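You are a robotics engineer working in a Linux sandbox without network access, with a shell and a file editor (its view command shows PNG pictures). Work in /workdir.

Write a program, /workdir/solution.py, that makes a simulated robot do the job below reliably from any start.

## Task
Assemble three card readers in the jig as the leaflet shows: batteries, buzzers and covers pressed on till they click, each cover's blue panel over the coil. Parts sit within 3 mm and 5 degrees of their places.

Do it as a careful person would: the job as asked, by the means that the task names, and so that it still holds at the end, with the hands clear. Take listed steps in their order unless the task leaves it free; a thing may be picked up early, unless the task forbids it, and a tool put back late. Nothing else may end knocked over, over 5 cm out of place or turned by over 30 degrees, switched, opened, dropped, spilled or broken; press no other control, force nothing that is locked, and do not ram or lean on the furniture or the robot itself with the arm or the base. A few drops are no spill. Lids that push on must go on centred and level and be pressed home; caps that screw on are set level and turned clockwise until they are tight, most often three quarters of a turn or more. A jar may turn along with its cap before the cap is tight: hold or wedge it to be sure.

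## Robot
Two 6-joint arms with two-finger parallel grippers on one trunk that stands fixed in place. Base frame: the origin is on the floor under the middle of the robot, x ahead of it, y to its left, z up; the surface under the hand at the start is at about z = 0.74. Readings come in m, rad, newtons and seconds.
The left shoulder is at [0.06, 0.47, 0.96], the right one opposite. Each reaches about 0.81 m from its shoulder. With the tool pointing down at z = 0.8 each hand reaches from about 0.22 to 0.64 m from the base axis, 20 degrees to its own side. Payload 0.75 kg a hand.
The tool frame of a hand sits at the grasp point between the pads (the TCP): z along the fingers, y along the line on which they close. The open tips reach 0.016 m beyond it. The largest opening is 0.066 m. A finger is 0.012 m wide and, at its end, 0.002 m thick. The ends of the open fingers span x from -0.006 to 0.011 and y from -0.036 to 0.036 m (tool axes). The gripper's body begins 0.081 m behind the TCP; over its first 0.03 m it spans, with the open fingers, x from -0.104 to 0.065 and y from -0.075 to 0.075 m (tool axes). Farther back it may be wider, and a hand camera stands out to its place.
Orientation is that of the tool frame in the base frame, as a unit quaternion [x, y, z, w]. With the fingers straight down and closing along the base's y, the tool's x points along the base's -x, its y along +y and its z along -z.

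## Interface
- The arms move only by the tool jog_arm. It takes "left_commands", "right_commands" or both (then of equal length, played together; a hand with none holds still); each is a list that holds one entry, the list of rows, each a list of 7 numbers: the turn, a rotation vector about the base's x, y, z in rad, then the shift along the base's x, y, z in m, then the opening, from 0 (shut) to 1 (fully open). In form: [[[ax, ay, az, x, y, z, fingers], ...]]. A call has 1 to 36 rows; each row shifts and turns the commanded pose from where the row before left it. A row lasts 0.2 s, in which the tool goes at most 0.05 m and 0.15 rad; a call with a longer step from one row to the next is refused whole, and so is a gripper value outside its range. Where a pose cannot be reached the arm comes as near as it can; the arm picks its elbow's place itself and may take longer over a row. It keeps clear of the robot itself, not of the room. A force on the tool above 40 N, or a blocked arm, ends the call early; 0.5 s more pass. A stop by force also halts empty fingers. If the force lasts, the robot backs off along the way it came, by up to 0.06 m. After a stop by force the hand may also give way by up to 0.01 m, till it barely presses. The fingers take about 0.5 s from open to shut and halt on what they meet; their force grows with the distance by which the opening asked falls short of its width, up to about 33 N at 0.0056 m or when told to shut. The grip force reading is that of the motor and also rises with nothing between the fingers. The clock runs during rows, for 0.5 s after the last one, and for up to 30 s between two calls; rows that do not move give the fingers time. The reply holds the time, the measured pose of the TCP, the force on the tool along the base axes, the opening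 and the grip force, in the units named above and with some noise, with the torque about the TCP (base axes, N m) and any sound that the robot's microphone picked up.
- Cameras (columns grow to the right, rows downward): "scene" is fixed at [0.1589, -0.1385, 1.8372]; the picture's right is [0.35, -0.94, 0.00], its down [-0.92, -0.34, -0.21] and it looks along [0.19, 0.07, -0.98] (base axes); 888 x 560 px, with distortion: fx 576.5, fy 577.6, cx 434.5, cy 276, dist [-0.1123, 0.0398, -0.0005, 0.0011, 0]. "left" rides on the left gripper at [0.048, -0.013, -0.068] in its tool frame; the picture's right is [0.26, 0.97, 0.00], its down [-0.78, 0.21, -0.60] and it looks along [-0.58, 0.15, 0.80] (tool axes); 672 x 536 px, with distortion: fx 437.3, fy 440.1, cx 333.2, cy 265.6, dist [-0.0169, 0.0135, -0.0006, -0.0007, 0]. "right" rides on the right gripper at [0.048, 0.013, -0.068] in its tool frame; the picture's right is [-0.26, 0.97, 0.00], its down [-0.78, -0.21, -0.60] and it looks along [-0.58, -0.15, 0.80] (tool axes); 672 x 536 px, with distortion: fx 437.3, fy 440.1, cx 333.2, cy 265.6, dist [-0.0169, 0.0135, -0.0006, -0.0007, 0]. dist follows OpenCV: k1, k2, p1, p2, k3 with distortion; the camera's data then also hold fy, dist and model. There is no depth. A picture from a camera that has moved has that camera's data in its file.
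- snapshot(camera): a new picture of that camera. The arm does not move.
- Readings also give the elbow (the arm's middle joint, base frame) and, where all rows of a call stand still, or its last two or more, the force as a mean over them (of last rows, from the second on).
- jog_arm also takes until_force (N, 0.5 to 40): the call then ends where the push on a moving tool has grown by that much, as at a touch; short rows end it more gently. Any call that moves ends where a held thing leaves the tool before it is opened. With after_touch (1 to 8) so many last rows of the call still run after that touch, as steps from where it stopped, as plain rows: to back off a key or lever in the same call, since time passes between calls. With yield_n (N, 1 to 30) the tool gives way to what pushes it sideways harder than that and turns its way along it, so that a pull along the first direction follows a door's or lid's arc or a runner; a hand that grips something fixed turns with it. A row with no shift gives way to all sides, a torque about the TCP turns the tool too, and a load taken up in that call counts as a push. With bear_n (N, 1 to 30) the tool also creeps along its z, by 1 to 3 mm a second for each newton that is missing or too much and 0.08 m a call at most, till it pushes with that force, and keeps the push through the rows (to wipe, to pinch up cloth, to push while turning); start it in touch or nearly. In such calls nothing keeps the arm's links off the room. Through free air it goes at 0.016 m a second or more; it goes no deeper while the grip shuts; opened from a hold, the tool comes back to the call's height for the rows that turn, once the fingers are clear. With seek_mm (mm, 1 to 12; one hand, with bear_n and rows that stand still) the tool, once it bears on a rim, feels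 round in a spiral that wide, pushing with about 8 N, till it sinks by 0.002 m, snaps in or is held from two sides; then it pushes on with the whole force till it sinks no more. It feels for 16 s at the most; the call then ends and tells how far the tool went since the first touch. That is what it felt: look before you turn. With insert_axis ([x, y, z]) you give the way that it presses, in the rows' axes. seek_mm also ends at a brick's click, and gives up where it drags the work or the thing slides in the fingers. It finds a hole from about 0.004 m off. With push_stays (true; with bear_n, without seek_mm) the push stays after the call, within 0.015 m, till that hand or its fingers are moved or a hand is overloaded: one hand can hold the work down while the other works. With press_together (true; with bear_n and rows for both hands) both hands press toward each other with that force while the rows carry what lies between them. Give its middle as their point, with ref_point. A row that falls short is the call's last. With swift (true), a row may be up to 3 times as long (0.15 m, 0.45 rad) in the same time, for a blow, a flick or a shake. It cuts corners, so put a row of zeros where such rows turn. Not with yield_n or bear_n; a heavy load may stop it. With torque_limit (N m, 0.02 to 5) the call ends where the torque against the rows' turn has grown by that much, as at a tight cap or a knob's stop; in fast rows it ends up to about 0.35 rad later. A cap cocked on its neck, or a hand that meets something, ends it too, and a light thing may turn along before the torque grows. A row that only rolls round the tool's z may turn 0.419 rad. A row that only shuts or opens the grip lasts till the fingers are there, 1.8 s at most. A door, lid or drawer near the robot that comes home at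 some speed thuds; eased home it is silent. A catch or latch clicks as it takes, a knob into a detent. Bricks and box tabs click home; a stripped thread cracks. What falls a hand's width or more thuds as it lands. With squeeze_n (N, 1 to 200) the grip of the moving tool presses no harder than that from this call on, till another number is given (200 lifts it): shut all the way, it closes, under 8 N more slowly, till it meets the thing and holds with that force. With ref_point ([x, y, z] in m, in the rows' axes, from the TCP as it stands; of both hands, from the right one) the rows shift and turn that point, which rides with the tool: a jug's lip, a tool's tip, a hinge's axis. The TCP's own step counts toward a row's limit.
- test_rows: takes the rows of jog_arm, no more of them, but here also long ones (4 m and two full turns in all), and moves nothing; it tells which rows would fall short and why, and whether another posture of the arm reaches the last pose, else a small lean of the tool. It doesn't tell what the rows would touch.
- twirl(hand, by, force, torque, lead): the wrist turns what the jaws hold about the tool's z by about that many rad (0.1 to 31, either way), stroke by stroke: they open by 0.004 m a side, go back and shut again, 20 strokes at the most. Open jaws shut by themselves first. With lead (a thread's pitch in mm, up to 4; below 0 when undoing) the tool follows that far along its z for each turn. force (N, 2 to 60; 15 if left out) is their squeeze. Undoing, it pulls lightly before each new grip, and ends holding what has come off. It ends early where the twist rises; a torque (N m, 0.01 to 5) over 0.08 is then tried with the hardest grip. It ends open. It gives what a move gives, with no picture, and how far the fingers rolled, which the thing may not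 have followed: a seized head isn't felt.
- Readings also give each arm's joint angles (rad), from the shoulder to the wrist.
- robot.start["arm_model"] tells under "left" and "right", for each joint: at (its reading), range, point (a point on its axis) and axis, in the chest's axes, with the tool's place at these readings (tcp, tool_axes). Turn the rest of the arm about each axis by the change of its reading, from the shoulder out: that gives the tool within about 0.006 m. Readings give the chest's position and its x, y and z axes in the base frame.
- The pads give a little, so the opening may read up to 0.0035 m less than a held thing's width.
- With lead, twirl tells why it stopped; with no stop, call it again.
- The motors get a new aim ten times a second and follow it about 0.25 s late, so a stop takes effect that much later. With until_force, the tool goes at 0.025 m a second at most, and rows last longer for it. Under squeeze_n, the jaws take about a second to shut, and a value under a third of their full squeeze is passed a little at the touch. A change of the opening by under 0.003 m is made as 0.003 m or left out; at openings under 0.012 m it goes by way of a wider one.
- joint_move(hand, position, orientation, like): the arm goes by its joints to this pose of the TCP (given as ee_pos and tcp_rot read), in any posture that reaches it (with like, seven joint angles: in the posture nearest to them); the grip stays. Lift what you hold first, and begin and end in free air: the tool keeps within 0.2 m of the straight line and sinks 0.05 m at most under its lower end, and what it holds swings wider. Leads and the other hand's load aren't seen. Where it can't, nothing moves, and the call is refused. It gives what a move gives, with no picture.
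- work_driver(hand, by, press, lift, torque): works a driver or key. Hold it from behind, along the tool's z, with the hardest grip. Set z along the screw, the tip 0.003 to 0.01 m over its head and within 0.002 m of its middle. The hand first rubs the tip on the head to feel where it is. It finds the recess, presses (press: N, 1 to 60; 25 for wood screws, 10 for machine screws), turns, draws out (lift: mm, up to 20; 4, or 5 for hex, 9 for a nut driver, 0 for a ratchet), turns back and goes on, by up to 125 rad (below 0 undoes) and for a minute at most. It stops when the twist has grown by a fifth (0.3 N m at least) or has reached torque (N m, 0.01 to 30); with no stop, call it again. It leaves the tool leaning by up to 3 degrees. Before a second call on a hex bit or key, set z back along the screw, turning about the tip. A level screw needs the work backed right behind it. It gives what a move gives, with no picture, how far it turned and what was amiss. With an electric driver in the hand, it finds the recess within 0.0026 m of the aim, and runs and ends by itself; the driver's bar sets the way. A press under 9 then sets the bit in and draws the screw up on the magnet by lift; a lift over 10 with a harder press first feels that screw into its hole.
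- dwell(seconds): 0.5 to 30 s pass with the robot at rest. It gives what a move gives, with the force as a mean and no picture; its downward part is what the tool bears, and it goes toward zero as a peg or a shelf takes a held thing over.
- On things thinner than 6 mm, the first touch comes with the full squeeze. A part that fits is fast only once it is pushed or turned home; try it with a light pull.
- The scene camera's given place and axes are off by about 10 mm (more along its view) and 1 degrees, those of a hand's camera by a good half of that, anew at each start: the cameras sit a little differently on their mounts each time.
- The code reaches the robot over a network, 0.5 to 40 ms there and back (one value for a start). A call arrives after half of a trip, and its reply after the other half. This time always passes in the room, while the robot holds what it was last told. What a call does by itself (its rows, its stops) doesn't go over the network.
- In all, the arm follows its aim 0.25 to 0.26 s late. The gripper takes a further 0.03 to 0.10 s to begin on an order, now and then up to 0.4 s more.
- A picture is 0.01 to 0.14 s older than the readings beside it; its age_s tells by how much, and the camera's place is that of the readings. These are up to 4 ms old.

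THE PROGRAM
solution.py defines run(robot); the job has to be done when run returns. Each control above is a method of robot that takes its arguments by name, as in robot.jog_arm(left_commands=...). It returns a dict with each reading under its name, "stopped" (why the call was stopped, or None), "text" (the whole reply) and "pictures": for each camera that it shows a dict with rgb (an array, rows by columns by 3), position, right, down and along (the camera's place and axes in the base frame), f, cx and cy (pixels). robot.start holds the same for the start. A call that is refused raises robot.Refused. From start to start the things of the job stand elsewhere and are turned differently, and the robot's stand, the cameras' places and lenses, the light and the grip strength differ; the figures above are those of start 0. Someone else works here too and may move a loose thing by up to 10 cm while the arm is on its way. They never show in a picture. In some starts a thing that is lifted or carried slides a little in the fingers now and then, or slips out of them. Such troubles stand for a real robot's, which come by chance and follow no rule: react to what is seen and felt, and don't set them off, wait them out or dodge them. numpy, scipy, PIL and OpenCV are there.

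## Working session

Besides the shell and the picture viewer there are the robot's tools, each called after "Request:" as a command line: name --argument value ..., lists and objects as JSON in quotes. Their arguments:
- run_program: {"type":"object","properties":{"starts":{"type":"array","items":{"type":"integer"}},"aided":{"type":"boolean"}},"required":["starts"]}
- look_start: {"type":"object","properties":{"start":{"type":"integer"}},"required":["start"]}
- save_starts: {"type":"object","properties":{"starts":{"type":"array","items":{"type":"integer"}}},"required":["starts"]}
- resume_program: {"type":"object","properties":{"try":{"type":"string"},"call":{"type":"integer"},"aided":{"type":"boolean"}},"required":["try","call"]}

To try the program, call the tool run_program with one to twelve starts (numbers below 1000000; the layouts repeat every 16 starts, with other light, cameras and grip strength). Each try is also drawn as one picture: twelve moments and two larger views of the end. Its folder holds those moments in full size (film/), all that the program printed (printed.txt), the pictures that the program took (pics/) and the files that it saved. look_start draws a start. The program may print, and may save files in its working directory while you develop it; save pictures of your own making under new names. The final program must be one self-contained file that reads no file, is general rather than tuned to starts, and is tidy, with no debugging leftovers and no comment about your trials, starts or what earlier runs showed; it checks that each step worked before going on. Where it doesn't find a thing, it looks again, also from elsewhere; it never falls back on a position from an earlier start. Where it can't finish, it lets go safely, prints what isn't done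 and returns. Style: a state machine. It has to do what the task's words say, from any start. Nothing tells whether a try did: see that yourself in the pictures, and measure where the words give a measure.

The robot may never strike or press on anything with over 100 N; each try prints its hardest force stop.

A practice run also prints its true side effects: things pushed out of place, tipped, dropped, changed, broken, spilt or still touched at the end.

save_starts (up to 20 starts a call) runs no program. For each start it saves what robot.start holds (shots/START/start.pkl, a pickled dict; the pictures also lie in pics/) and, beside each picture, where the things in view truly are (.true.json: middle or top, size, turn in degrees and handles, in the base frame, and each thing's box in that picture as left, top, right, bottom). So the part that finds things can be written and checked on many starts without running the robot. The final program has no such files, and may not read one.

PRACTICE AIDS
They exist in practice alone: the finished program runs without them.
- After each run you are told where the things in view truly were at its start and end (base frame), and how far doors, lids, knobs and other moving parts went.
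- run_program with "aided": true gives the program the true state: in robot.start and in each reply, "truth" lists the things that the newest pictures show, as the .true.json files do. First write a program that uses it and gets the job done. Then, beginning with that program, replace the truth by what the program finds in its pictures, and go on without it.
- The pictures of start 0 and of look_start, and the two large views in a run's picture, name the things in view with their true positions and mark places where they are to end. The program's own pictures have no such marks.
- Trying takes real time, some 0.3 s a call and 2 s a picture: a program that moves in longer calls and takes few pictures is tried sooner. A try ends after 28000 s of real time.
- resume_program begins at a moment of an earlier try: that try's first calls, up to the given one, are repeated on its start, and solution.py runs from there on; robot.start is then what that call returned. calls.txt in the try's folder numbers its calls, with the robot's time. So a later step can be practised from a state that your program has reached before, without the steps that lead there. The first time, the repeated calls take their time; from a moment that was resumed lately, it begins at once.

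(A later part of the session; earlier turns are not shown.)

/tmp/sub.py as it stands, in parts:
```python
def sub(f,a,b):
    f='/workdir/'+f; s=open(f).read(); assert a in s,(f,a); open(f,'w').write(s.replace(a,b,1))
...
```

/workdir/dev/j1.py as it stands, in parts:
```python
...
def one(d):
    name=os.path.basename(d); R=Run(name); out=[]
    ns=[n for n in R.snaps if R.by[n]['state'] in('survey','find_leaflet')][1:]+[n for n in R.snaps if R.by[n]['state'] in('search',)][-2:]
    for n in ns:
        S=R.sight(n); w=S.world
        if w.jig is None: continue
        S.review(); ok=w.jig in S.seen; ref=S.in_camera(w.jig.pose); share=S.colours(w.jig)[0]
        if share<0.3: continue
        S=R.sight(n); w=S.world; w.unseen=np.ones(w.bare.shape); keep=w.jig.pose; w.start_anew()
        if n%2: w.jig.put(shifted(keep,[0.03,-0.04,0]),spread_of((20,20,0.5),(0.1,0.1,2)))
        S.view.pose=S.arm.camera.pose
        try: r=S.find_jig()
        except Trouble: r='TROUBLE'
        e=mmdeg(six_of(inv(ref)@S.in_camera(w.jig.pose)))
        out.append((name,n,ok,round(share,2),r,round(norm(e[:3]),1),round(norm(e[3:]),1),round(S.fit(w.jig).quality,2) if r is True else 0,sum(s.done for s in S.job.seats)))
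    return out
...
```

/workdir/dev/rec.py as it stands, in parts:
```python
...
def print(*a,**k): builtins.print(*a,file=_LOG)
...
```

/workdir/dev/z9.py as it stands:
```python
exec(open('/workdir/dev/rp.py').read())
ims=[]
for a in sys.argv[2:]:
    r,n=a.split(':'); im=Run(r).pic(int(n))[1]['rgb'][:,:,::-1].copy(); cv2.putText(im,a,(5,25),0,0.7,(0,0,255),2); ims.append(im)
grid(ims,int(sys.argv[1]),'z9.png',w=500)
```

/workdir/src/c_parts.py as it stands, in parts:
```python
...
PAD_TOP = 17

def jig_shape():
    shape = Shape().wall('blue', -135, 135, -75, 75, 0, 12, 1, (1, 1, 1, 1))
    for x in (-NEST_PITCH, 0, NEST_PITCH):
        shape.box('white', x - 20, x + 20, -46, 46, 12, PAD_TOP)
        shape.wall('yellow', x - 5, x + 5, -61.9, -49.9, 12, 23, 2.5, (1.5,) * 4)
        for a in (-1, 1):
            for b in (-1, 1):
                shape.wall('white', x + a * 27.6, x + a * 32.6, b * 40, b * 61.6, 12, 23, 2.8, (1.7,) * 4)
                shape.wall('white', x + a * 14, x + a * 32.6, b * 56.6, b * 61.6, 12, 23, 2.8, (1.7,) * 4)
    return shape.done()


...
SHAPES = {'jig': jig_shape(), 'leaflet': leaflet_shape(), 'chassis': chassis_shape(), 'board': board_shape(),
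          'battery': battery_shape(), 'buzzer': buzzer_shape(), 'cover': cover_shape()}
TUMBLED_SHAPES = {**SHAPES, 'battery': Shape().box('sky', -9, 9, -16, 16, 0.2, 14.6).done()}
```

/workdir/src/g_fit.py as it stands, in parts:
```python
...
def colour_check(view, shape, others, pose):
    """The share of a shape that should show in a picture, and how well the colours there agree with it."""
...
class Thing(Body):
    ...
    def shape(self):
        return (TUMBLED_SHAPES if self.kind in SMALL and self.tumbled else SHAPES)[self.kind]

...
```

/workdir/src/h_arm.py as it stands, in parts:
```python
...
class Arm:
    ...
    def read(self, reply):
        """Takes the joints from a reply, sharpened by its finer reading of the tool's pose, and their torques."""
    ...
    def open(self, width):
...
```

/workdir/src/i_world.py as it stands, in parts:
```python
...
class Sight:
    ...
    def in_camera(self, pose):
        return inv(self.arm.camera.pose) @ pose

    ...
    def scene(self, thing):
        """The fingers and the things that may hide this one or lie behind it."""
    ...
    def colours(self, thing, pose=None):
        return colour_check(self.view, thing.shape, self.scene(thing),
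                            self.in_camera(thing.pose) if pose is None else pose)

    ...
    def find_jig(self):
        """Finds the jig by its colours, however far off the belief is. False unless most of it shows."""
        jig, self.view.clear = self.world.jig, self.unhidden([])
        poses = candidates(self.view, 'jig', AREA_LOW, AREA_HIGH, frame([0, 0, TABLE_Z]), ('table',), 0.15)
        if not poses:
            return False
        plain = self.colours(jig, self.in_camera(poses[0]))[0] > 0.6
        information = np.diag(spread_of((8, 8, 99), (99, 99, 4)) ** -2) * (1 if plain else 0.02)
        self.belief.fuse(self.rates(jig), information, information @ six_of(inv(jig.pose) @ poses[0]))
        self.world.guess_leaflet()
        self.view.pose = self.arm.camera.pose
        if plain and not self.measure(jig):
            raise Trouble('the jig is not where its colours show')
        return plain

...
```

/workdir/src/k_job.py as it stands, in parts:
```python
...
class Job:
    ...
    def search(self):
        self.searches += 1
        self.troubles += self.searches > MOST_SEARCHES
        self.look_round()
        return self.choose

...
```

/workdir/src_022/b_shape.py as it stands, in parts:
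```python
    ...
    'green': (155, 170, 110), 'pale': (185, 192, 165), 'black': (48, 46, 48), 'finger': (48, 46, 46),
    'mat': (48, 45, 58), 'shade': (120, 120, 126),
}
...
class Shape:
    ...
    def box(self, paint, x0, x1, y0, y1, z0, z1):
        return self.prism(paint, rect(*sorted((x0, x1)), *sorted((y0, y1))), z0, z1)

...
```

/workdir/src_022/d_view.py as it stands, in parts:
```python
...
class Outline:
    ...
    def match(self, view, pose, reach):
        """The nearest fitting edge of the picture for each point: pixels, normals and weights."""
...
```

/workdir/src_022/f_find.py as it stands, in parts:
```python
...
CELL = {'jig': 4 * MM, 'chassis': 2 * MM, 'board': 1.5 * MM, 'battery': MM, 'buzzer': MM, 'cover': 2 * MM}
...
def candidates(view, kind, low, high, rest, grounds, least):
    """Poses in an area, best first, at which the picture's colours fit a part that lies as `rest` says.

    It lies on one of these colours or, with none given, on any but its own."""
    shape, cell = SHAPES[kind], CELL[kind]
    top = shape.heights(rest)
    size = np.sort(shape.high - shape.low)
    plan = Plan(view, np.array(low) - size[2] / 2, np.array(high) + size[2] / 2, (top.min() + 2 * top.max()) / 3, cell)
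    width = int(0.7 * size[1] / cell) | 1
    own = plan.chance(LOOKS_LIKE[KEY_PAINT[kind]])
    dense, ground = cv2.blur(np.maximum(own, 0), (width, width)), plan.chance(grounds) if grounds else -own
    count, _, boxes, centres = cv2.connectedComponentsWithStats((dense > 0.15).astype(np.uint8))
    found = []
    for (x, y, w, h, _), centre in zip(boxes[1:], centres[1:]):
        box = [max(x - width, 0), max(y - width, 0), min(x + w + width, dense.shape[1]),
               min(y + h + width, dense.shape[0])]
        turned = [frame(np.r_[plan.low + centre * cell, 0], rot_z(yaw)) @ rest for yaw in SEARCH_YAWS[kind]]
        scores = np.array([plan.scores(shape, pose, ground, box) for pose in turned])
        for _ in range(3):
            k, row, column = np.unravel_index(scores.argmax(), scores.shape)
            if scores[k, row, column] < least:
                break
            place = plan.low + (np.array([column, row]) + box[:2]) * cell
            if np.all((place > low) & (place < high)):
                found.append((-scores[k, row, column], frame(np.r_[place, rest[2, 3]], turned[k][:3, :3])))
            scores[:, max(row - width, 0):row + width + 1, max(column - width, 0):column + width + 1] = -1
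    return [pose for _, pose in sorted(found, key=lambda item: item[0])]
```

```bash
cd /workdir; export OMP_NUM_THREADS=1 OPENBLAS_NUM_THREADS=1; cat > /tmp/e7.py <<'EOF'
exec(open('/workdir/dev/sub.py').read())
sub('src/i_world.py',"plain = self.colours(jig, self.in_camera(poses[0]))[0] > 0.6","plain = colour_check(self.view, jig.shape, self.scene(jig)[:1], self.in_camera(poses[0]))[0] > 0.6")
sub('dev/j1.py',"try: r=S.find_jig()","try: r=bool(S.find_jig())")
sub('dev/j1.py',"share=S.colours(w.jig)[0]","share=colour_check(S.view,w.jig.shape,S.scene(w.jig)[:1],ref)[0]")
sub('dev/j1.py',"[-2:]","[-6:]")
EOF
python3 /tmp/e7.py; python3 build.py; python3 dev/j1.py
```

```text
built 2599 lines
('022_start116', 16, True, np.float64(0.56), False, np.float64(8.0), np.float64(2.6), 0, 0)
('022_start112', 779, True, np.float64(0.57), False, np.float64(57.4), np.float64(3.1), 0, 11)
('023_start130', 12, True, np.float64(0.58), False, np.float64(7.0), np.float64(2.7), 0, 0)
('022_start115', 390, True, np.float64(0.62), False, np.float64(17.1), np.float64(2.7), 0, 6)
('022_start112', 736, True, np.float64(0.64), False, np.float64(21.3), np.float64(3.3), 0, 11)
('023_start126', 438, True, np.float64(0.66), False, np.float64(8.4), np.float64(5.1), 0, 8)
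('022_start122', 351, True, np.float64(0.73), False, np.float64(53.9), np.float64(1.3), 0, 6)
('022_start121', 1029, True, np.float64(0.74), False, np.float64(41.0), np.float64(2.4), 0, 12)
('022_start112', 732, True, np.float64(0.76), False, np.float64(20.7), np.float64(3.2), 0, 11)
('022_start116', 743, True, np.float64(0.79), False, np.float64(26.7), np.float64(3.6), 0, 11)
('022_start120', 948, True, np.float64(0.8), False, np.float64(10.2), np.float64(2.7), 0, 14)
('022_start123', 728, True, np.float64(0.84), False, np.float64(21.0), np.float64(3.4), 0, 11)
('022_start116', 733, True, np.float64(0.85), False, np.float64(36.4), np.float64(3.2), 0, 11)
('022_start116', 739, True, np.float64(0.85), False, np.float64(38.4), np.float64(2.5), 0, 11)
('022_start123', 738, True, np.float64(0.85), False, np.float64(7.8), np.float64(2.6), 0, 11)
('022_start123', 730, True, np.float64(0.88), False, np.float64(13.1), np.float64(3.0), 0, 11)
('022_start121', 1025, True, np.float64(0.89), False, np.float64(44.7), np.float64(1.9), 0, 12)
('022_start123', 742, True, np.float64(0.89), False, np.float64(11.3), np.float64(3.2), 0, 11)
('023_start131', 408, True, np.float64(0.89), False, np.float64(16.0), np.float64(2.8), 0, 7)
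('023_start132', 11, True, np.float64(0.89), True, np.float64(3.1), np.float64(0.0), np.float64(0.83), 0)
('022_start116', 747, True, np.float64(0.93), False, np.float64(32.9), np.float64(3.2), 0, 11)
('022_start117', 606, True, np.float64(0.93), False, np.float64(17.8), np.float64(3.4), 0, 11)
('023_start132', 883, False, np.float64(0.95), False, np.float64(51.3), np.float64(2.8), 0, 2)
('022_start113', 628, True, np.float64(0.97), False, np.float64(11.1), np.float64(3.4), 0, 12)
('022_start120', 853, True, np.float64(0.98), False, np.float64(51.3), np.float64(5.0), 0, 13)
('022_start121', 1168, True, np.float64(0.98), False, np.float64(16.8), np.float64(3.3), 0, 14)
('022_start123', 734, True, np.float64(0.99), False, np.float64(8.9), np.float64(2.2), 0, 11)
('022_start116', 737, True, np.float64(1.0), False, np.float64(40.0), np.float64(2.2), 0, 11)
('022_start116', 749, True, np.float64(1.0), False, np.float64(38.7), np.float64(2.3), 0, 11)
('022_start117', 604, True, np.float64(1.0), False, np.float64(19.0), np.float64(3.2), 0, 11)
('022_start123', 736, True, np.float64(1.0), False, np.float64(18.8), np.float64(3.6), 0, 11)
82 32 [ 3 12 10  5 11 15 26]
```

```bash
cd /workdir; export OMP_NUM_THREADS=1 OPENBLAS_NUM_THREADS=1; grep -n "'mat'\|def jig_shape" src/*.py; F=$(grep -l "def jig_shape" src/*.py); cat > /tmp/e8.py <<EOF
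exec(open('/workdir/dev/sub.py').read())
F='$F'
sub(F,"def jig_shape():","def jig_shape(masked=False):")
sub(F,"        shape.box('white', x - 20, x + 20, -46, 46, 12, PAD_TOP)\n","""        shape.box('white', x - 20, x + 20, -46, 46, 12, PAD_TOP)
        if masked:
            shape.box('any', x - 27, x + 27, -56, 56, 12, 32)
""")
sub(F,"TUMBLED_SHAPES =","SEARCH_SHAPES = {**SHAPES, 'jig': jig_shape(masked=True)}\nTUMBLED_SHAPES =")
sub('src/b_shape.py',"'mat': (48, 45, 58)","'any': (128, 128, 128)")
sub('src/f_find.py',"shape, cell = SHAPES[kind], CELL[kind]","shape, cell = SEARCH_SHAPES[kind], CELL[kind]")
EOF
python3 /tmp/e8.py; python3 build.py; python3 dev/j1.py | sed 's/np.float64//g'
```

```text
src/b_shape.py:8:    'mat': (48, 45, 58), 'shade': (120, 120, 126),
src/c_parts.py:9:def jig_shape():
built 2602 lines
('022_start116', 16, True, (0.56), False, (8.0), (2.6), 0, 0)
('022_start112', 779, True, (0.57), False, (42.7), (2.5), 0, 11)
('023_start130', 12, True, (0.58), False, (4.9), (1.9), 0, 0)
('023_start125', 9, True, (0.67), False, (58.4), (2.4), 0, 0)
('022_start121', 1025, True, (0.89), False, (17.9), (3.9), 0, 12)
('023_start132', 11, True, (0.89), True, (3.3), (0.0), (0.83), 0)
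('022_start118', 1005, True, (0.94), False, (53.8), (1.0), 0, 14)
('023_start132', 883, False, (0.95), True, (66.4), (6.3), (0.63), 2)
('022_start113', 628, True, (0.97), True, (0.5), (0.1), (0.61), 12)
('022_start121', 1168, True, (0.98), False, (16.8), (3.3), 0, 14)
82 56 [ 3 12 10  5 11 15 26]
```

Request:
run_program --starts '[132,136,137,138,139,140,141,142,143,144,145,146]' --aided true

```text
start 132: the program ran to its end; ended at 1063 s after 842 calls; force stops 0; side effects: none; picture: runs/024_start132/film.png
truly, at the start (base frame, m): reader chassis middle [0.692, 0.456, 0.749], turned 142.0 degrees; reader board middle [0.413, 0.278, 0.756], turned -93.0 degrees; reader chassis middle [0.638, 0.239, 0.749], turned -126.0 degrees; reader board middle [0.413, 0.2, 0.756], turned -88.0 degrees; reader chassis middle [0.474, 0.398, 0.749], turned -9.0 degrees; reader board middle [0.413, 0.123, 0.756], turned -89.0 degrees; battery pack middle [0.487, -0.341, 0.747], turned -8.0 degrees; buzzer middle [0.514, -0.473, 0.747], turned 136.0 degrees; reader cover middle [0.428, -0.529, 0.75], turned 134.0 degrees; battery pack middle [0.436, 0.042, 0.747], turned -156.0 degrees; buzzer middle [0.453, -0.431, 0.747], turned 52.0 degrees; reader cover middle [0.604, -0.421, 0.75], turned 5.0 degrees; battery pack middle [0.333, 0.162, 0.747], turned 160.0 degrees; buzzer middle [0.332, -0.037, 0.747], turned 162.0 degrees; reader cover middle [0.481, -0.258, 0.75], turned 94.0 degrees
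truly, at the end (base frame, m): reader chassis middle [0.557, -0.04, 0.766], turned -90.0 degrees; reader chassis middle [0.558, -0.13, 0.766], turned -90.0 degrees; reader chassis middle [0.558, 0.05, 0.766], turned -90.0 degrees; reader cover middle [0.558, 0.05, 0.777], turned -90.0 degrees; reader cover middle [0.557, -0.04, 0.777], turned -90.0 degrees; reader cover middle [0.558, -0.13, 0.777], turned -90.0 degrees; untested board middle [0.356, -0.846, 0.777], turned -90.0 degrees
All three card readers are assembled.
END t=1063 calls=842 cpu=93

start 136: the program ran to its end; ended at 969 s after 782 calls; force stops 0; side effects: none; picture: runs/024_start136/film.png
truly, at the start (base frame, m): reader chassis middle [0.432, 0.275, 0.749], turned 78.0 degrees; reader board middle [0.313, 0.383, 0.756], turned -92.0 degrees; reader chassis middle [0.472, 0.372, 0.749], turned -85.0 degrees; reader board middle [0.313, 0.3, 0.756], turned -88.0 degrees; reader chassis middle [0.6, 0.511, 0.749], turned -149.0 degrees; reader board middle [0.311, 0.219, 0.756], turned -90.0 degrees; battery pack middle [0.245, 0.147, 0.747], turned 95.0 degrees; buzzer middle [0.523, -0.384, 0.747], turned 10.0 degrees; reader cover middle [0.559, -0.248, 0.75], turned -60.0 degrees; battery pack middle [0.401, -0.153, 0.747], turned 6.0 degrees; buzzer middle [0.316, -0.101, 0.747], turned -136.0 degrees; reader cover middle [0.328, -0.195, 0.75], turned 168.0 degrees; battery pack middle [0.249, -0.013, 0.747], turned 146.0 degrees; buzzer middle [0.593, -0.373, 0.747], turned -29.0 degrees; reader cover middle [0.319, -0.334, 0.75], turned 85.0 degrees; leaflet middle [0.613, 0.06, 0.887], turned -89.0 degrees
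truly, at the end (base frame, m): reader chassis middle [0.458, 0.149, 0.766], turned -90.0 degrees; reader chassis middle [0.458, 0.06, 0.766], turned -90.0 degrees; reader chassis middle [0.458, -0.03, 0.766], turned -90.0 degrees; reader cover middle [0.458, 0.149, 0.777], turned -90.0 degrees; reader cover middle [0.458, -0.03, 0.777], turned -90.0 degrees; reader cover middle [0.458, 0.06, 0.777], turned -90.0 degrees; untested board middle [0.36, -0.746, 0.777], turned -90.0 degrees; untested board middle [0.256, -0.82, 0.777], turned -90.0 degrees; untested board middle [0.36, -0.82, 0.777], turned -90.0 degrees; small board tray middle [0.308, -0.82, 0.772], turned -90.0 degrees
All three card readers are assembled.
END t=969 calls=782 cpu=76

start 137: the program ran to its end; ended at 995 s after 825 calls; force stops 0; side effects: none; picture: runs/024_start137/film.png
truly, at the start (base frame, m): reader chassis middle [0.486, 0.198, 0.749], turned 152.0 degrees; reader board middle [0.363, 0.278, 0.756], turned -93.0 degrees; reader chassis middle [0.275, 0.236, 0.749], turned -179.0 degrees; reader board middle [0.361, 0.2, 0.756], turned -93.0 degrees; reader chassis middle [0.651, 0.432, 0.749], turned -159.0 degrees; reader board middle [0.363, 0.122, 0.756], turned -86.0 degrees; battery pack middle [0.352, -0.03, 0.747], turned -58.0 degrees; buzzer middle [0.299, -0.144, 0.747], turned 69.0 degrees; reader cover middle [0.391, -0.186, 0.75], turned -122.0 degrees; battery pack middle [0.359, -0.348, 0.747], turned -16.0 degrees; buzzer middle [0.29, -0.345, 0.747], turned 83.0 degrees; reader cover middle [0.54, -0.346, 0.75], turned -117.0 degrees; battery pack middle [0.302, 0.025, 0.747], turned -9.0 degrees; buzzer middle [0.487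, -0.216, 0.747], turned 50.0 degrees; reader cover middle [0.501, -0.516, 0.75], turned 132.0 degrees; leaflet middle [0.675, -0.003, 0.887], turned -89.0 degrees
truly, at the end (base frame, m): reader chassis middle [0.509, 0.05, 0.766], turned -90.0 degrees; reader chassis middle [0.508, -0.13, 0.766], turned -90.0 degrees; reader chassis middle [0.508, -0.04, 0.766], turned -90.0 degrees; reader cover middle [0.508, -0.13, 0.777], turned -90.0 degrees; reader cover middle [0.509, 0.05, 0.777], turned -90.0 degrees; reader cover middle [0.508, -0.04, 0.777], turned -90.0 degrees; untested board middle [0.41, -0.846, 0.777], turned -90.0 degrees
All three card readers are assembled.
END t=995 calls=825 cpu=88

start 138: the program ran to its end; ended at 595 s after 447 calls; force stops 0; side effects: none; picture: runs/024_start138/film.png
truly, at the start (base frame, m): reader chassis middle [0.433, 0.235, 0.749], turned 80.0 degrees; reader board middle [0.313, 0.326, 0.756], turned -93.0 degrees; reader chassis middle [0.571, 0.305, 0.749], turned -94.0 degrees; reader board middle [0.313, 0.25, 0.756], turned -88.0 degrees; reader chassis middle [0.515, 0.422, 0.749], turned -44.0 degrees; reader board middle [0.313, 0.172, 0.756], turned -86.0 degrees; battery pack middle [0.358, -0.19, 0.747], turned 128.0 degrees; buzzer middle [0.497, -0.17, 0.747], turned -103.0 degrees; reader cover middle [0.362, -0.342, 0.75], turned 134.0 degrees; battery pack middle [0.318, -0.006, 0.747], turned 43.0 degrees; buzzer middle [0.231, -0.056, 0.747], turned -126.0 degrees; reader cover middle [0.534, -0.273, 0.75], turned 47.0 degrees; battery pack middle [0.304, 0.082, 0.747], turned 18.0 degrees; buzzer middle [0.257, -0.303, 0.747], turned -28.0 degrees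; reader cover middle [0.439, -0.455, 0.75], turned -100.0 degrees; leaflet middle [0.627, 0.028, 0.887], turned -93.0 degrees
truly, at the end (base frame, m): reader chassis middle [0.458, 0.01, 0.766], turned -90.0 degrees; reader board middle [0.481, -0.079, 0.774], turned -90.0 degrees; reader chassis middle [0.458, -0.079, 0.766], turned -90.0 degrees; reader board middle [0.48, 0.1, 0.774], turned -90.0 degrees; reader chassis middle [0.457, 0.1, 0.766], turned -90.0 degrees; reader board middle [0.459, 0.033, 0.775], turned 105.0 degrees; battery pack middle [0.358, -0.19, 0.747], turned 128.0 degrees; buzzer middle [0.497, -0.17, 0.747], turned -103.0 degrees; reader cover middle [0.362, -0.342, 0.75], turned 134.0 degrees; battery pack middle [0.318, -0.006, 0.747], turned 43.0 degrees; buzzer middle [0.231, -0.056, 0.747], turned -126.0 degrees; reader cover middle [0.534, -0.273, 0.75], turned 47.0 degrees; battery pack middle [0.304, 0.082, 0.747], turned 18.0 degrees; buzzer middle [0.257, -0.303, 0.747], turned -28.0 degrees; reader cover middle [0.439, -0.455, 0.75], turned -100.0 degrees; untested board middle [0.256, -0.796, 0.777], turned -90.0 degrees
insert: the left arm was stopped: stopped in row 5 (left hand): the held thing left the tool; the commanded po
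Not done: the board of reader 2, the battery of reader 1, the battery of reader 2, the battery of reader 3, th
END t=595 calls=447 cpu=94

start 139: the program ran to its end; ended at 1125 s after 924 calls; force stops 0; side effects: none; picture: runs/024_start139/film.png
truly, at the start (base frame, m): reader chassis middle [0.466, 0.288, 0.749], turned 17.0 degrees; reader board middle [0.413, 0.18, 0.756], turned -97.0 degrees; reader chassis middle [0.637, 0.138, 0.749], turned -105.0 degrees; reader board middle [0.413, 0.1, 0.756], turned -88.0 degrees; reader chassis middle [0.332, 0.205, 0.749], turned 6.0 degrees; reader board middle [0.413, 0.022, 0.756], turned -86.0 degrees; battery pack middle [0.526, 0.097, 0.747], turned 91.0 degrees; buzzer middle [0.452, -0.149, 0.747], turned -117.0 degrees; reader cover middle [0.383, -0.365, 0.75], turned 155.0 degrees; battery pack middle [0.346, -0.101, 0.747], turned 94.0 degrees; buzzer middle [0.537, -0.339, 0.747], turned 36.0 degrees; reader cover middle [0.396, -0.546, 0.75], turned -176.0 degrees; battery pack middle [0.482, 0.045, 0.747], turned 34.0 degrees; buzzer middle [0.534, -0.566, 0.747], turned -38.0 degrees; reader cover middle [0.501, -0.427, 0.75], turned 16.0 degrees
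truly, at the end (base frame, m): reader chassis middle [0.558, -0.14, 0.766], turned -90.0 degrees; reader chassis middle [0.559, -0.229, 0.766], turned -90.0 degrees; reader chassis middle [0.558, -0.05, 0.766], turned -90.0 degrees; battery pack middle [0.528, -0.038, 0.774], turned 91.0 degrees; reader cover middle [0.558, -0.14, 0.777], turned -90.0 degrees; reader cover middle [0.558, -0.05, 0.777], turned -90.0 degrees; reader cover middle [0.559, -0.229, 0.777], turned -90.0 degrees
All three card readers are assembled.
END t=1125 calls=924 cpu=106

start 140: the program ran to its end; ended at 1017 s after 857 calls; force stops 0; side effects: none; picture: runs/024_start140/film.png
truly, at the start (base frame, m): reader chassis middle [0.465, 0.137, 0.749], turned 43.0 degrees; reader board middle [0.313, 0.228, 0.756], turned -93.0 degrees; reader chassis middle [0.54, 0.307, 0.749], turned 64.0 degrees; reader board middle [0.313, 0.15, 0.756], turned -88.0 degrees; reader chassis middle [0.376, 0.33, 0.749], turned -56.0 degrees; reader board middle [0.313, 0.072, 0.756], turned -86.0 degrees; battery pack middle [0.349, -0.029, 0.747], turned 157.0 degrees; buzzer middle [0.41, -0.304, 0.747], turned -168.0 degrees; reader cover middle [0.439, -0.565, 0.75], turned -96.0 degrees; battery pack middle [0.248, -0.005, 0.747], turned -172.0 degrees; buzzer middle [0.34, -0.079, 0.747], turned -11.0 degrees; reader cover middle [0.328, -0.446, 0.75], turned -70.0 degrees; battery pack middle [0.332, -0.154, 0.747], turned 169.0 degrees; buzzer middle [0.493, -0.305, 0.747], turned -164.0 degrees; reader cover middle [0.605, -0.489, 0.75], turned 98.0 degrees; leaflet middle [0.632, -0.09, 0.887], turned -90.0 degrees
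truly, at the end (base frame, m): reader chassis middle [0.458, -0.09, 0.766], turned -90.0 degrees; reader board middle [0.48, -0.179, 0.774], turned -90.0 degrees; reader chassis middle [0.458, -0.18, 0.766], turned -90.0 degrees; reader board middle [0.481, 0.0, 0.774], turned -90.0 degrees; reader chassis middle [0.458, 0.0, 0.766], turned -90.0 degrees; reader board middle [0.479, -0.09, 0.774], turned -90.0 degrees; battery pack middle [0.428, -0.167, 0.774], turned 90.0 degrees; buzzer middle [0.426, -0.012, 0.773], turned 43.0 degrees; reader cover middle [0.458, -0.09, 0.777], turned -90.0 degrees; battery pack middle [0.428, 0.013, 0.774], turned -91.0 degrees; reader cover middle [0.458, -0.18, 0.777], turned -90.0 degrees; battery pack middle [0.428, -0.077, 0.774], turned 89.0 degrees; buzzer middle [0.426, -0.192, 0.773], turned -145.0 degrees; reader cover middle [0.458, 0.0, 0.777], turned -90.0 degrees
All three card readers are assembled.
END t=1017 calls=857 cpu=92

start 141: the program ran to its end; ended at 1277 s after 1032 calls; force stops 1, the hardest at 40 N; side effects: none; picture: runs/024_start141/film.png
truly, at the start (base frame, m): reader chassis middle [0.531, 0.189, 0.749], turned -125.0 degrees; reader board middle [0.363, 0.278, 0.756], turned -93.0 degrees; reader chassis middle [0.447, 0.386, 0.749], turned 69.0 degrees; reader board middle [0.363, 0.2, 0.756], turned -88.0 degrees; reader chassis middle [0.62, 0.383, 0.749], turned 126.0 degrees; reader board middle [0.363, 0.122, 0.756], turned -86.0 degrees; battery pack middle [0.402, -0.046, 0.747], turned 23.0 degrees; buzzer middle [0.493, -0.236, 0.747], turned 78.0 degrees; reader cover middle [0.66, -0.372, 0.75], turned 4.0 degrees; battery pack middle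 [0.451, -0.351, 0.747], turned -137.0 degrees; buzzer middle [0.533, -0.392, 0.747], turned -105.0 degrees; reader cover middle [0.312, -0.326, 0.75], turned -174.0 degrees; battery pack middle [0.29, 0.041, 0.747], turned -107.0 degrees; buzzer middle [0.38, 0.014, 0.747], turned -170.0 degrees; reader cover middle [0.331, -0.46, 0.75], turned 99.0 degrees; leaflet middle [0.688, 0.041, 0.887], turned -90.0 degrees
truly, at the end (base frame, m): reader chassis middle [0.507, -0.041, 0.766], turned -90.0 degrees; reader chassis middle [0.508, 0.05, 0.766], turned -90.0 degrees; reader chassis middle [0.507, -0.13, 0.766], turned -90.0 degrees; reader cover middle [0.508, 0.05, 0.777], turned -90.0 degrees; reader cover middle [0.507, -0.041, 0.777], turned -90.0 degrees; reader cover middle [0.507, -0.13, 0.777], turned -90.0 degrees; untested board middle [0.306, -0.846, 0.777], turned -90.0 degrees; untested board middle [0.41, -0.846, 0.777], turned -90.0 degrees
grip: the right arm was stopped: stopped in row 1 (right hand): the force on the tool passed its limit at 40 N
All three card readers are assembled.
END t=1277 calls=1032 cpu=100

start 142: the program ran to its end; ended at 1258 s after 1041 calls; force stops 0; side effects: none; picture: runs/024_start142/film.png
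truly, at the start (base frame, m): reader chassis middle [0.537, 0.119, 0.749], turned -80.0 degrees; reader board middle [0.413, 0.228, 0.756], turned -93.0 degrees; reader chassis middle [0.555, 0.223, 0.749], turned -115.0 degrees; reader board middle [0.413, 0.15, 0.756], turned -88.0 degrees; reader chassis middle [0.536, 0.383, 0.749], turned 37.0 degrees; reader board middle [0.415, 0.071, 0.756], turned -89.0 degrees; battery pack middle [0.448, -0.211, 0.747], turned -89.0 degrees; buzzer middle [0.338, -0.044, 0.747], turned -162.0 degrees; reader cover middle [0.581, -0.294, 0.75], turned -77.0 degrees; battery pack middle [0.362, -0.113, 0.747], turned 86.0 degrees; buzzer middle [0.343, -0.303, 0.747], turned 6.0 degrees; reader cover middle [0.713, -0.346, 0.75], turned -163.0 degrees; battery pack middle [0.458, -0.052, 0.747], turned 47.0 degrees; buzzer middle [0.409, -0.251, 0.747], turned -144.0 degrees; reader cover middle [0.5, -0.52, 0.75], turned 18.0 degrees; leaflet middle [0.729, -0.058, 0.887], turned -91.0 degrees
truly, at the end (base frame, m): reader chassis middle [0.558, 0.0, 0.766], turned -90.0 degrees; reader chassis middle [0.557, -0.09, 0.766], turned -90.0 degrees; reader board middle [0.579, 0.0, 0.774], turned -90.0 degrees; reader chassis middle [0.557, -0.181, 0.766], turned -90.0 degrees; reader board middle [0.579, -0.09, 0.774], turned -90.0 degrees; reader cover middle [0.557, -0.181, 0.777], turned -90.0 degrees; battery pack middle [0.527, -0.078, 0.774], turned -89.0 degrees; reader cover middle [0.558, 0.0, 0.777], turned -90.0 degrees; battery pack middle [0.528, 0.012, 0.774], turned 91.0 degrees; reader cover middle [0.557, -0.09, 0.777], turned -90.0 degrees
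All three card readers are assembled.
END t=1258 calls=1041 cpu=101

start 143: the program ran to its end; ended at 972 s after 823 calls; force stops 0; side effects: none; picture: runs/024_start143/film.png
truly, at the start (base frame, m): reader chassis middle [0.514, 0.18, 0.749], turned 104.0 degrees; reader board middle [0.36, 0.277, 0.756], turned -93.0 degrees; reader chassis middle [0.519, 0.274, 0.749], turned -96.0 degrees; reader board middle [0.363, 0.2, 0.756], turned -88.0 degrees; reader chassis middle [0.543, 0.414, 0.749], turned 21.0 degrees; reader board middle [0.363, 0.122, 0.756], turned -86.0 degrees; battery pack middle [0.375, -0.17, 0.747], turned 162.0 degrees; buzzer middle [0.348, 0.004, 0.747], turned 120.0 degrees; reader cover middle [0.342, -0.254, 0.75], turned -119.0 degrees; battery pack middle [0.287, 0.153, 0.747], turned -76.0 degrees; buzzer middle [0.348, -0.108, 0.747], turned -73.0 degrees; reader cover middle [0.626, -0.353, 0.75], turned -48.0 degrees; battery pack middle [0.293, 0.009, 0.747], turned -143.0 degrees; buzzer middle [0.405, -0.075, 0.747], turned -105.0 degrees; reader cover middle [0.431, -0.393, 0.75], turned 43.0 degrees; leaflet middle [0.673, -0.041, 0.887], turned -88.0 degrees
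truly, at the end (base frame, m): reader chassis middle [0.508, -0.13, 0.766], turned -90.0 degrees; reader chassis middle [0.508, -0.04, 0.766], turned -90.0 degrees; reader chassis middle [0.509, 0.049, 0.766], turned -90.0 degrees; reader cover middle [0.509, 0.049, 0.777], turned -90.0 degrees; reader cover middle [0.508, -0.04, 0.777], turned -90.0 degrees; reader cover middle [0.508, -0.13, 0.777], turned -90.0 degrees; untested board middle [0.306, -0.846, 0.777], turned -90.0 degrees; untested board middle [0.41, -0.846, 0.777], turned -90.0 degrees
All three card readers are assembled.
END t=972 calls=823 cpu=92

start 144: the program ran to its end; ended at 1151 s after 1030 calls; force stops 0; side effects: none; picture: runs/024_start144/film.png
truly, at the start (base frame, m): reader chassis middle [0.518, 0.172, 0.749], turned -83.0 degrees; reader board middle [0.363, 0.278, 0.756], turned -93.0 degrees; reader chassis middle [0.552, 0.274, 0.749], turned -108.0 degrees; reader board middle [0.363, 0.2, 0.756], turned -88.0 degrees; reader chassis middle [0.467, 0.373, 0.749], turned 82.0 degrees; reader board middle [0.363, 0.122, 0.756], turned -86.0 degrees; battery pack middle [0.336, -0.122, 0.747], turned -59.0 degrees; buzzer middle [0.326, -0.181, 0.747], turned 144.0 degrees; reader cover middle [0.477, -0.244, 0.75], turned -94.0 degrees; battery pack middle [0.342, -0.309, 0.747], turned -17.0 degrees; buzzer middle [0.327, -0.075, 0.747], turned -95.0 degrees; reader cover middle [0.472, -0.375, 0.75], turned -76.0 degrees; battery pack middle [0.379, -0.014, 0.747], turned -133.0 degrees; buzzer middle [0.385, -0.43, 0.747], turned -81.0 degrees; reader cover middle [0.613, -0.454, 0.75], turned -86.0 degrees; leaflet middle [0.669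, -0.013, 0.887], turned -94.0 degrees
truly, at the end (base frame, m): reader chassis middle [0.508, 0.05, 0.766], turned -90.0 degrees; reader chassis middle [0.508, -0.13, 0.766], turned -90.0 degrees; reader chassis middle [0.508, -0.04, 0.766], turned -90.0 degrees; reader cover middle [0.508, -0.13, 0.777], turned -90.0 degrees; reader cover middle [0.508, 0.05, 0.777], turned -90.0 degrees; reader cover middle [0.508, -0.04, 0.777], turned -90.0 degrees; untested board middle [0.306, -0.846, 0.777], turned -90.0 degrees; untested board middle [0.41, -0.846, 0.777], turned -90.0 degrees
inspect: the board of reader 1 does not sit in its place
All three card readers are assembled.
END t=1151 calls=1030 cpu=95

start 145: the program ran to its end; ended at 956 s after 832 calls; force stops 0; side effects: none; picture: runs/024_start145/film.png
truly, at the start (base frame, m): reader chassis middle [0.518, 0.267, 0.749], turned -90.0 degrees; reader board middle [0.363, 0.378, 0.756], turned -93.0 degrees; reader chassis middle [0.483, 0.368, 0.749], turned -95.0 degrees; reader board middle [0.363, 0.3, 0.756], turned -88.0 degrees; reader chassis middle [0.559, 0.546, 0.749], turned 1.0 degrees; reader board middle [0.366, 0.223, 0.756], turned -85.0 degrees; battery pack middle [0.267, 0.079, 0.747], turned 162.0 degrees; buzzer middle [0.318, 0.044, 0.747], turned 108.0 degrees; reader cover middle [0.509, -0.177, 0.75], turned -76.0 degrees; battery pack middle [0.375, 0.12, 0.747], turned 39.0 degrees; buzzer middle [0.579, -0.346, 0.747], turned -68.0 degrees; reader cover middle [0.327, -0.109, 0.75], turned 72.0 degrees; battery pack middle [0.585, -0.266, 0.747], turned 100.0 degrees; buzzer middle [0.427, -0.296, 0.747], turned -155.0 degrees;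 reader cover middle [0.387, -0.392, 0.75], turned 35.0 degrees; leaflet middle [0.685, 0.058, 0.887], turned -89.0 degrees
truly, at the end (base frame, m): reader chassis middle [0.507, -0.031, 0.766], turned -90.0 degrees; reader chassis middle [0.508, 0.15, 0.766], turned -90.0 degrees; reader chassis middle [0.508, 0.06, 0.766], turned -90.0 degrees; reader cover middle [0.508, 0.15, 0.777], turned -90.0 degrees; reader cover middle [0.507, -0.031, 0.777], turned -90.0 degrees; reader cover middle [0.508, 0.06, 0.777], turned -90.0 degrees; untested board middle [0.306, -0.746, 0.777], turned -90.0 degrees; untested board middle [0.41, -0.746, 0.777], turned -90.0 degrees; untested board middle [0.306, -0.82, 0.777], turned -90.0 degrees; small board tray middle [0.358, -0.82, 0.772], turned -90.0 degrees; untested board middle [0.41, -0.82, 0.777], turned -90.0 degrees
All three card readers are assembled.
END t=956 calls=832 cpu=85

start 146: the program ran to its end; ended at 1037 s after 846 calls; force stops 0; side effects: none; picture: runs/024_start146/film.png
truly, at the start (base frame, m): reader chassis middle [0.479, 0.257, 0.749], turned -82.0 degrees; reader board middle [0.363, 0.378, 0.756], turned -93.0 degrees; reader chassis middle [0.53, 0.361, 0.749], turned -104.0 degrees; reader board middle [0.363, 0.3, 0.756], turned -88.0 degrees; reader chassis middle [0.593, 0.496, 0.749], turned 100.0 degrees; reader board middle [0.364, 0.227, 0.756], turned -88.0 degrees; battery pack middle [0.304, 0.063, 0.747], turned 132.0 degrees; buzzer middle [0.29, -0.078, 0.747], turned -84.0 degrees; reader cover middle [0.496, -0.207, 0.75], turned 140.0 degrees; battery pack middle [0.295, 0.157, 0.747], turned 91.0 degrees; buzzer middle [0.336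, -0.053, 0.747], turned 164.0 degrees; reader cover middle [0.416, -0.368, 0.75], turned -179.0 degrees; battery pack middle [0.401, 0.056, 0.747], turned 0.0 degrees; buzzer middle [0.334, -0.107, 0.747], turned 157.0 degrees; reader cover middle [0.34, -0.207, 0.75], turned 166.0 degrees; leaflet middle [0.682, 0.06, 0.887], turned -90.0 degrees
truly, at the end (base frame, m): reader chassis middle [0.507, 0.061, 0.766], turned -90.0 degrees; reader chassis middle [0.508, -0.03, 0.766], turned -90.0 degrees; reader chassis middle [0.507, 0.151, 0.766], turned -90.0 degrees; reader cover middle [0.507, 0.151, 0.777], turned -90.0 degrees; reader cover middle [0.507, 0.061, 0.777], turned -90.0 degrees; reader cover middle [0.508, -0.03, 0.777], turned -90.0 degrees; untested board middle [0.306, -0.746, 0.777], turned -90.0 degrees; untested board middle [0.41, -0.746, 0.777], turned -90.0 degrees; small board tray middle [0.358, -0.82, 0.772], turned -90.0 degrees; untested board middle [0.41, -0.82, 0.777], turned -90.0 degrees
All three card readers are assembled.
END t=1037 calls=846 cpu=91
```

```bash
cd /workdir; ./pl 024_start138 | awk '/APPROACH left boar/{c++} c>=3' | cut -c1-170 | head -70; echo ======; ./pl 024_start141 | grep -B28 -A12 "^grip: the right" | cut -c1-170
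```

```text
[#329 402s] APPROACH left boar(316,325) pitch -10 -> spot [310.0 -80.0] cost 6.1
 look #331 l: boar q0.98 s1
[#331 410s] GRIP 
 line [-2.8 -0.3 0.5 0.0 0.3 -0.0]
 lower 3 h-0.3 [-0.7 0.8 0.3 -0.2 -0.2 0.1]
 line [-0.7 0.3 0.0 -0.2 0.1 0.0]
 lower 1 h0.1 [-0.6 -0.1 -0.1 -0.2 0.2 -0.0]
 lower 6 h0.4 [0.2 0.2 -0.4 -0.3 0.0 -0.1]
 open 0.0 -> 40.8
 line [-2.3 1.3 -0.1 0.3 0.3 0.2]
 held #348 q0.81 n527 s0 [0.1 0.2 -0.1 0.1 -0.5 -0.1]
 look #348 l: boar q0.81 s0
[#348 425s] BRING 
[#349 430s] SET_DOWN 
 look #350 l: batt q0.92 s0
 new buzz(234,-57) buzz q0.75 s1 z0 t2 FALLEN
 line [0.3 -1.7 1.8 -0.3 0.1 -0.1]
 lower 1 h-2.0 [0.5 -2.2 2.0 -0.5 -0.0 -0.1]
 lower 4 h1.8 [-0.2 -0.9 -1.8 -0.1 0.1 -0.2]
 line [0.6 -0.6 -0.4 -0.2 -0.1 0.2]
 look #359 l: boar q0.97 s0, batt q0.92 s0, buzz q0.71 s0
[#359 438s] APPROACH right boar(310,-79) pitch 5 -> nest 2 cost 0.0
 look #362 r: boar q0.86 s2, batt q0.91 s0, buzz q0.71 s0
[#362 446s] GRIP 
 line [0.5 -1.3 -1.3 0.2 0.0 0.0]
 lower 3 h0.0 [-0.9 0.1 -0.0 0.4 -0.1 0.1]
 lower 1 h0.2 [-0.1 0.1 -0.2 0.4 -0.4 0.1]
 lower 5 h-0.0 [-0.6 -0.9 0.0 0.5 -0.4 -0.0]
 open 0.0 -> 40.8
 line [-2.0 -1.2 -0.9 0.1 -0.0 0.1]
 held #377 q0.74 n518 s0 [-0.0 0.3 0.0 0.0 -0.4 0.0]
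 look #377 r: boar q0.74 s0, batt q0.88 s1, buzz q0.64 s0
[#377 459s] BRING 
[#378 463s] INSERT 
 look #379 r: jig q0.95 s2, buzz q0.97 s0
 line [-1.4 0.4 0.3 0.2 -0.2 0.3]
 lower 1 h0.2 [-0.3 1.1 -0.2 0.3 -0.4 0.3]
 look #383 r: jig q0.80 s1, buzz q0.91 s0
 lower 1 h0.2 [0.7 -0.1 -0.2 0.4 -0.3 0.3]
 lower 7 h1.7 [-0.5 -0.9 -1.8 0.3 -0.2 -0.1]
 line [-0.9 -1.0 -0.3 0.1 -0.2 0.2]
[#393 474s] INSPECT 
 look #394 r: chas q0.73 s0, boar q0.83 s0, jig q0.84 s1, buzz q0.89 s0
 offset [-0.6 0.4 0.6 -0.2 -1.1 -0.1]
[#394 474s] SEARCH 
 look #396 r: leaf q0.80 s2, jig q0.81 s1, chas q0.75 s1, chas q0.61 s1, chas q0.70 s0, boar q0.88 s0, boar q0.89 s0, batt q1.00 s0, batt q1.00 s0, buzz q0.97 s0
[#396 478s] SEARCH 
 look #398 r: leaf q0.85 s1, jig q0.82 s1, chas q0.80 s1, chas q0.76 s0, chas q0.79 s0, boar q0.93 s0, boar q0.90 s1, batt q0.86 s0, buzz q0.97 s0
[#398 482s] SEARCH 
 look #400 r: cove q0.99 s1, cove q1.00 s0
[#400 489s] SEARCH 
 look #402 r: leaf q1.00 s1, jig q0.90 s6, chas q0.72 s2, chas q0.73 s1, boar q0.90 s0, cove q1.00 s0, cove q1.00 s0, buzz q0.97 s0
[#402 492s] SEARCH 
 look #404 r: leaf q0.99 s3, jig q0.77 s1, chas q0.74 s0, chas q0.56 s0, chas q0.77 s0, boar q0.91 s0, boar q0.94 s0, batt q1.00 s0, batt q1.00 s0, buzz q0.97 s0
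[#404 498s] SEARCH 
 look #406 r: cove q1.00 s0, buzz q0.90 s0
[#406 503s] SEARCH 
 look #409 l: leaf q1.00 s2, jig q0.80 s1, boar q0.82 s0
[#409 509s] SEARCH 
 look #411 l: 
[#411 512s] SEARCH 
 unseen #413 buzz(233,-57)
 look #413 l: leaf q1.00 s1, jig q0.79 s0, chas q0.56 s0, chas q0.71 s0, boar q0.86 s0, batt q0.91 s0, batt q1.00 s0
[#413 516s] SEARCH 
 look #415 l: leaf q0.96 s5, jig q0.89 s1, chas q0.75 s2, chas q0.49 s1, chas q0.74 s1, boar q0.93 s1, boar q0.88 s0, cove q0.89 s0, batt q0.94 s0, buzz q1.00 s0
[#415 521s] SEARCH 
 look #417 l: 
[#417 527s] SEARCH 
 look #420 r: cove q1.00 s0, cove q1.00 s0
[#420 532s] SEARCH 
======
 lean 7 [1.0 -2.1 0.2] [-2.7 -3.0 8.8] b7 [0.0 0.0]
 lean 12 [1.1 -2.1 -0.0] [2.1 2.5 14.0] b12 [-0.6 0.7]
 lean 16 [1.1 -2.4 -0.4] [7.4 7.7 18.3] b15 [-1.3 1.4]
 #873 None ['heard: snap']
 lean 20 [1.2 -1.8 -1.1] [3.4 2.4 19.8] b17 [-2.0 2.3]
 lean 0 [1.4 -2.1 -0.2] [-1.1 -1.2 -2.5] b-5 [0.0 0.0]
 line [0.3 0.3 -1.6 0.0 -0.0 -0.1]
[#876 1065s] INSPECT 
 unseen #877 chas(507,-44)
 look #877 r: cove q0.93 s1, jig q0.77 s2, chas q0.73 s0, boar q0.78 s0, buzz q0.53 s0
 offset [0.4 0.0 -0.1 0.2 0.3 -0.0]
[#877 1065s] APPROACH right cove(656,-379) pitch 5 -> spot [320.0 -70.0] cost 8.7
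 look #880 r: cove q1.00 s1
[#880 1078s] GRIP 
 line [1.9 0.2 0.8 0.1 -0.4 0.2]
 lower 2 h-0.4 [1.6 0.3 0.4 0.1 -0.4 0.2]
 line [0.8 -0.1 -2.0 0.1 -0.1 0.2]
 lower 1 h-3.3 [3.9 0.4 3.3 0.1 -0.5 0.2]
 line [1.7 0.1 -1.0 0.2 -0.4 -0.0]
 lower 1 h-2.4 [2.0 -0.0 2.4 0.2 -0.6 -0.1]
 line [2.6 0.3 1.7 0.2 -0.5 -0.1]
 lower 1 h-3.0 [2.3 0.3 3.0 0.3 -0.6 -0.1]
 line [2.1 0.3 0.9 0.2 -0.4 -0.1]
 lower 1 h-6.8 [4.1 0.6 6.8 0.4 -1.1 -0.2]
 line [3.0 -0.1 1.7 0.1 -0.7 -0.0]
 lower 1 h-4.7 [3.2 0.2 4.7 0.2 -0.9 -0.0]
 lower 5 h-0.5 [1.4 0.2 0.5 0.2 -0.6 -0.1]
 #901 stopped in row 1 (right hand): the force on the tool passed its limit at 40 N (the readings are from after the stop); the commanded pose is now the measured one ['s
grip: the right arm was stopped: stopped in row 1 (right hand): the force on the tool passed its limit at 40 N (the readings are from after the stop); the commanded pose 
[#901 1099s] RECOVER 
 look #907 r: cove q1.00 s2
[#907 1104s] APPROACH right cove(651,-379) pitch -5 -> spot [340.0 -80.0] cost 10.1
 look #910 r: cove q1.00 s1
[#910 1116s] GRIP 
 line [0.4 2.2 2.1 0.1 -0.4 -0.2]
 lower 1 h-0.6 [0.5 1.8 0.6 0.0 -0.4 0.1]
 lower 5 h-0.3 [1.4 0.1 0.3 -0.0 -0.4 -0.2]
 open 0.0 -> 53.6
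 line [2.0 0.2 2.3 0.0 -0.4 0.1]
 held #922 q0.97 n456 s21 [-1.3 -0.0 0.1 -0.0 5.3 -0.1]
 look #922 r: cove q0.97 s21
```

```bash
cd /workdir; export OMP_NUM_THREADS=1 OPENBLAS_NUM_THREADS=1; ./pl 024_start138 | grep -B14 -A14 "^insert: the left" | cut -c1-200; python3 dev/z9.py 3 024_start138:396 024_start138:398 024_start138:415
```

```text
 line [1.0 -1.2 0.8 -0.1 -0.3 0.0]
 look #310 l: jig q0.85 s0, leaf q1.00 s0, boar q0.85 s0
 line [3.6 -3.0 6.6 -0.5 -0.7 -0.1]
 lower 1 h-0.3 [2.3 -3.7 0.3 -0.7 -0.8 -0.1]
 line [3.2 -2.0 4.2 -0.3 -0.6 -0.2]
 lower 1 h-0.7 [1.1 -2.4 0.7 -0.3 -0.5 -0.2]
 look #316 l: jig q0.95 s0, leaf q1.00 s1, boar q0.88 s0
 line [4.0 -2.3 6.6 -0.6 -0.8 -0.3]
 lower 1 h0.8 [1.0 -2.4 -0.8 -0.3 -0.6 -0.3]
 line [1.5 -2.5 4.0 0.0 -0.4 -0.1]
 lower 1 h-3.5 [1.3 -1.6 3.5 0.1 -0.4 -0.2]
 line [1.1 -2.6 5.6 -0.7 -0.7 -0.2]
 lower 2 h-2.2 [2.2 -1.4 2.2 -0.5 -0.6 -0.3]
 #324 stopped in row 5 (left hand): the held thing left the tool; the commanded pose is now the measured one ['stopped in row 5 (left hand): the held thing left the tool; the commanded pose is now the
insert: the left arm was stopped: stopped in row 5 (left hand): the held thing left the tool; the commanded pose is now the measured one
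[#324 397s] RECOVER 
 forget boar(481,13)
 unseen #329 chas(460,9)
 look #329 l: leaf q0.99 s3, jig q0.92 s4, boar q0.83 s0
[#329 402s] APPROACH left boar(316,325) pitch -10 -> spot [310.0 -80.0] cost 6.1
 look #331 l: boar q0.98 s1
[#331 410s] GRIP 
 line [-2.8 -0.3 0.5 0.0 0.3 -0.0]
 lower 3 h-0.3 [-0.7 0.8 0.3 -0.2 -0.2 0.1]
 line [-0.7 0.3 0.0 -0.2 0.1 0.0]
 lower 1 h0.1 [-0.6 -0.1 -0.1 -0.2 0.2 -0.0]
 lower 6 h0.4 [0.2 0.2 -0.4 -0.3 0.0 -0.1]
 open 0.0 -> 40.8
 line [-2.3 1.3 -0.1 0.3 0.3 0.2]
```

View /workdir/v/z9.png

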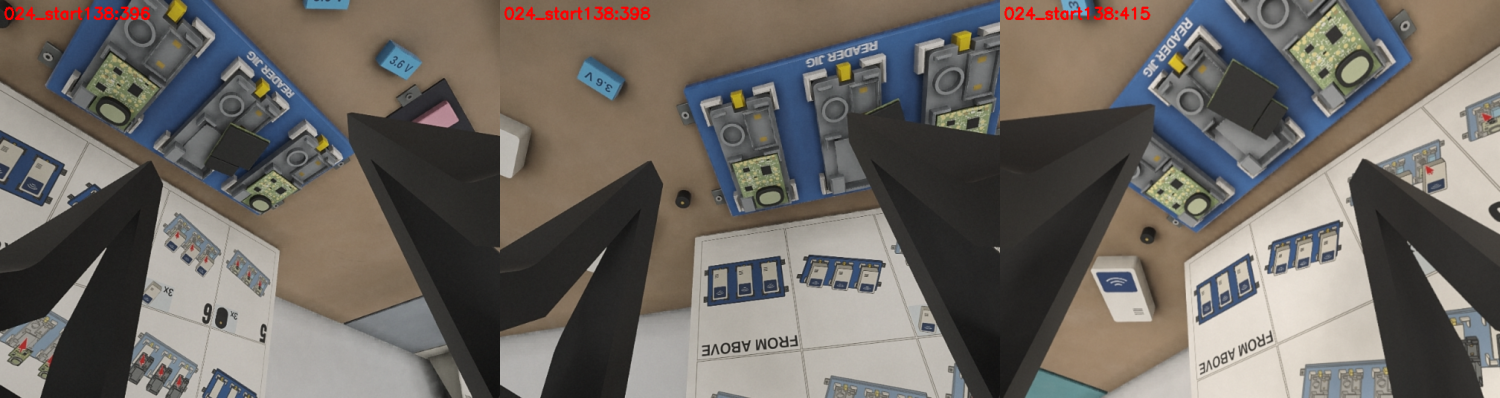

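```bash
cd /workdir; export OMP_NUM_THREADS=1 OPENBLAS_NUM_THREADS=1; cat > dev/slips.py <<'EOF'
exec(open('/workdir/dev/tools.py').read())
import re
tot=0
for d in sorted(glob.glob('/workdir/runs/0[12][0-9]_*')):
    if not os.path.exists(d+'/log.txt'): continue
    t=open(d+'/log.txt').read(); L=t.splitlines(); tot+=1; kind=None; out=[]
    for i,l in enumerate(L):
        m=re.search(r'APPROACH (\w+) (\w{4})\(',l)
        if m: kind=m.group(2)
        if re.match(r'\w+: .*(held thing left|left the fingers|turned in the fingers)',l):
            nxt=[x.strip()[:60] for x in L[i:i+30] if 'FALLEN' in x][:1]
            out.append((l.split(':')[0],kind,re.findall(r'row \d+|left the fingers|turned',l)[:1],nxt))
    if out: print(os.path.basename(d),'OK' if 'All three' in t else 'FAIL',out)
print(tot)
EOF
python3 dev/slips.py | cut -c1-260
```

```text
015_start11 OK [('set_down', 'chas', ['left the fingers'], [])]
015_start15 OK [('insert', 'buzz', ['turned'], [])]
019_start2 OK [('insert', 'buzz', ['turned'], [])]
019_start27 OK [('bring', 'chas', ['row 5'], [])]
020_start37 OK [('insert', 'batt', ['turned'], [])]
020_start44 FAIL [('bring', 'boar', ['row 14'], [])]
021_start110 FAIL [('grip', 'chas', ['turned'], [])]
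022_start112 OK [('set_down', 'batt', ['turned'], ['new batt(320,37) batt q1.00 s2 z-0 t0 FALLEN'])]
023_start129 OK [('bring', 'chas', ['row 5'], []), ('bring', 'boar', ['row 8'], [])]
024_start138 FAIL [('insert', 'boar', ['row 5'], ['new buzz(234,-57) buzz q0.75 s1 z0 t2 FALLEN'])]
79
```

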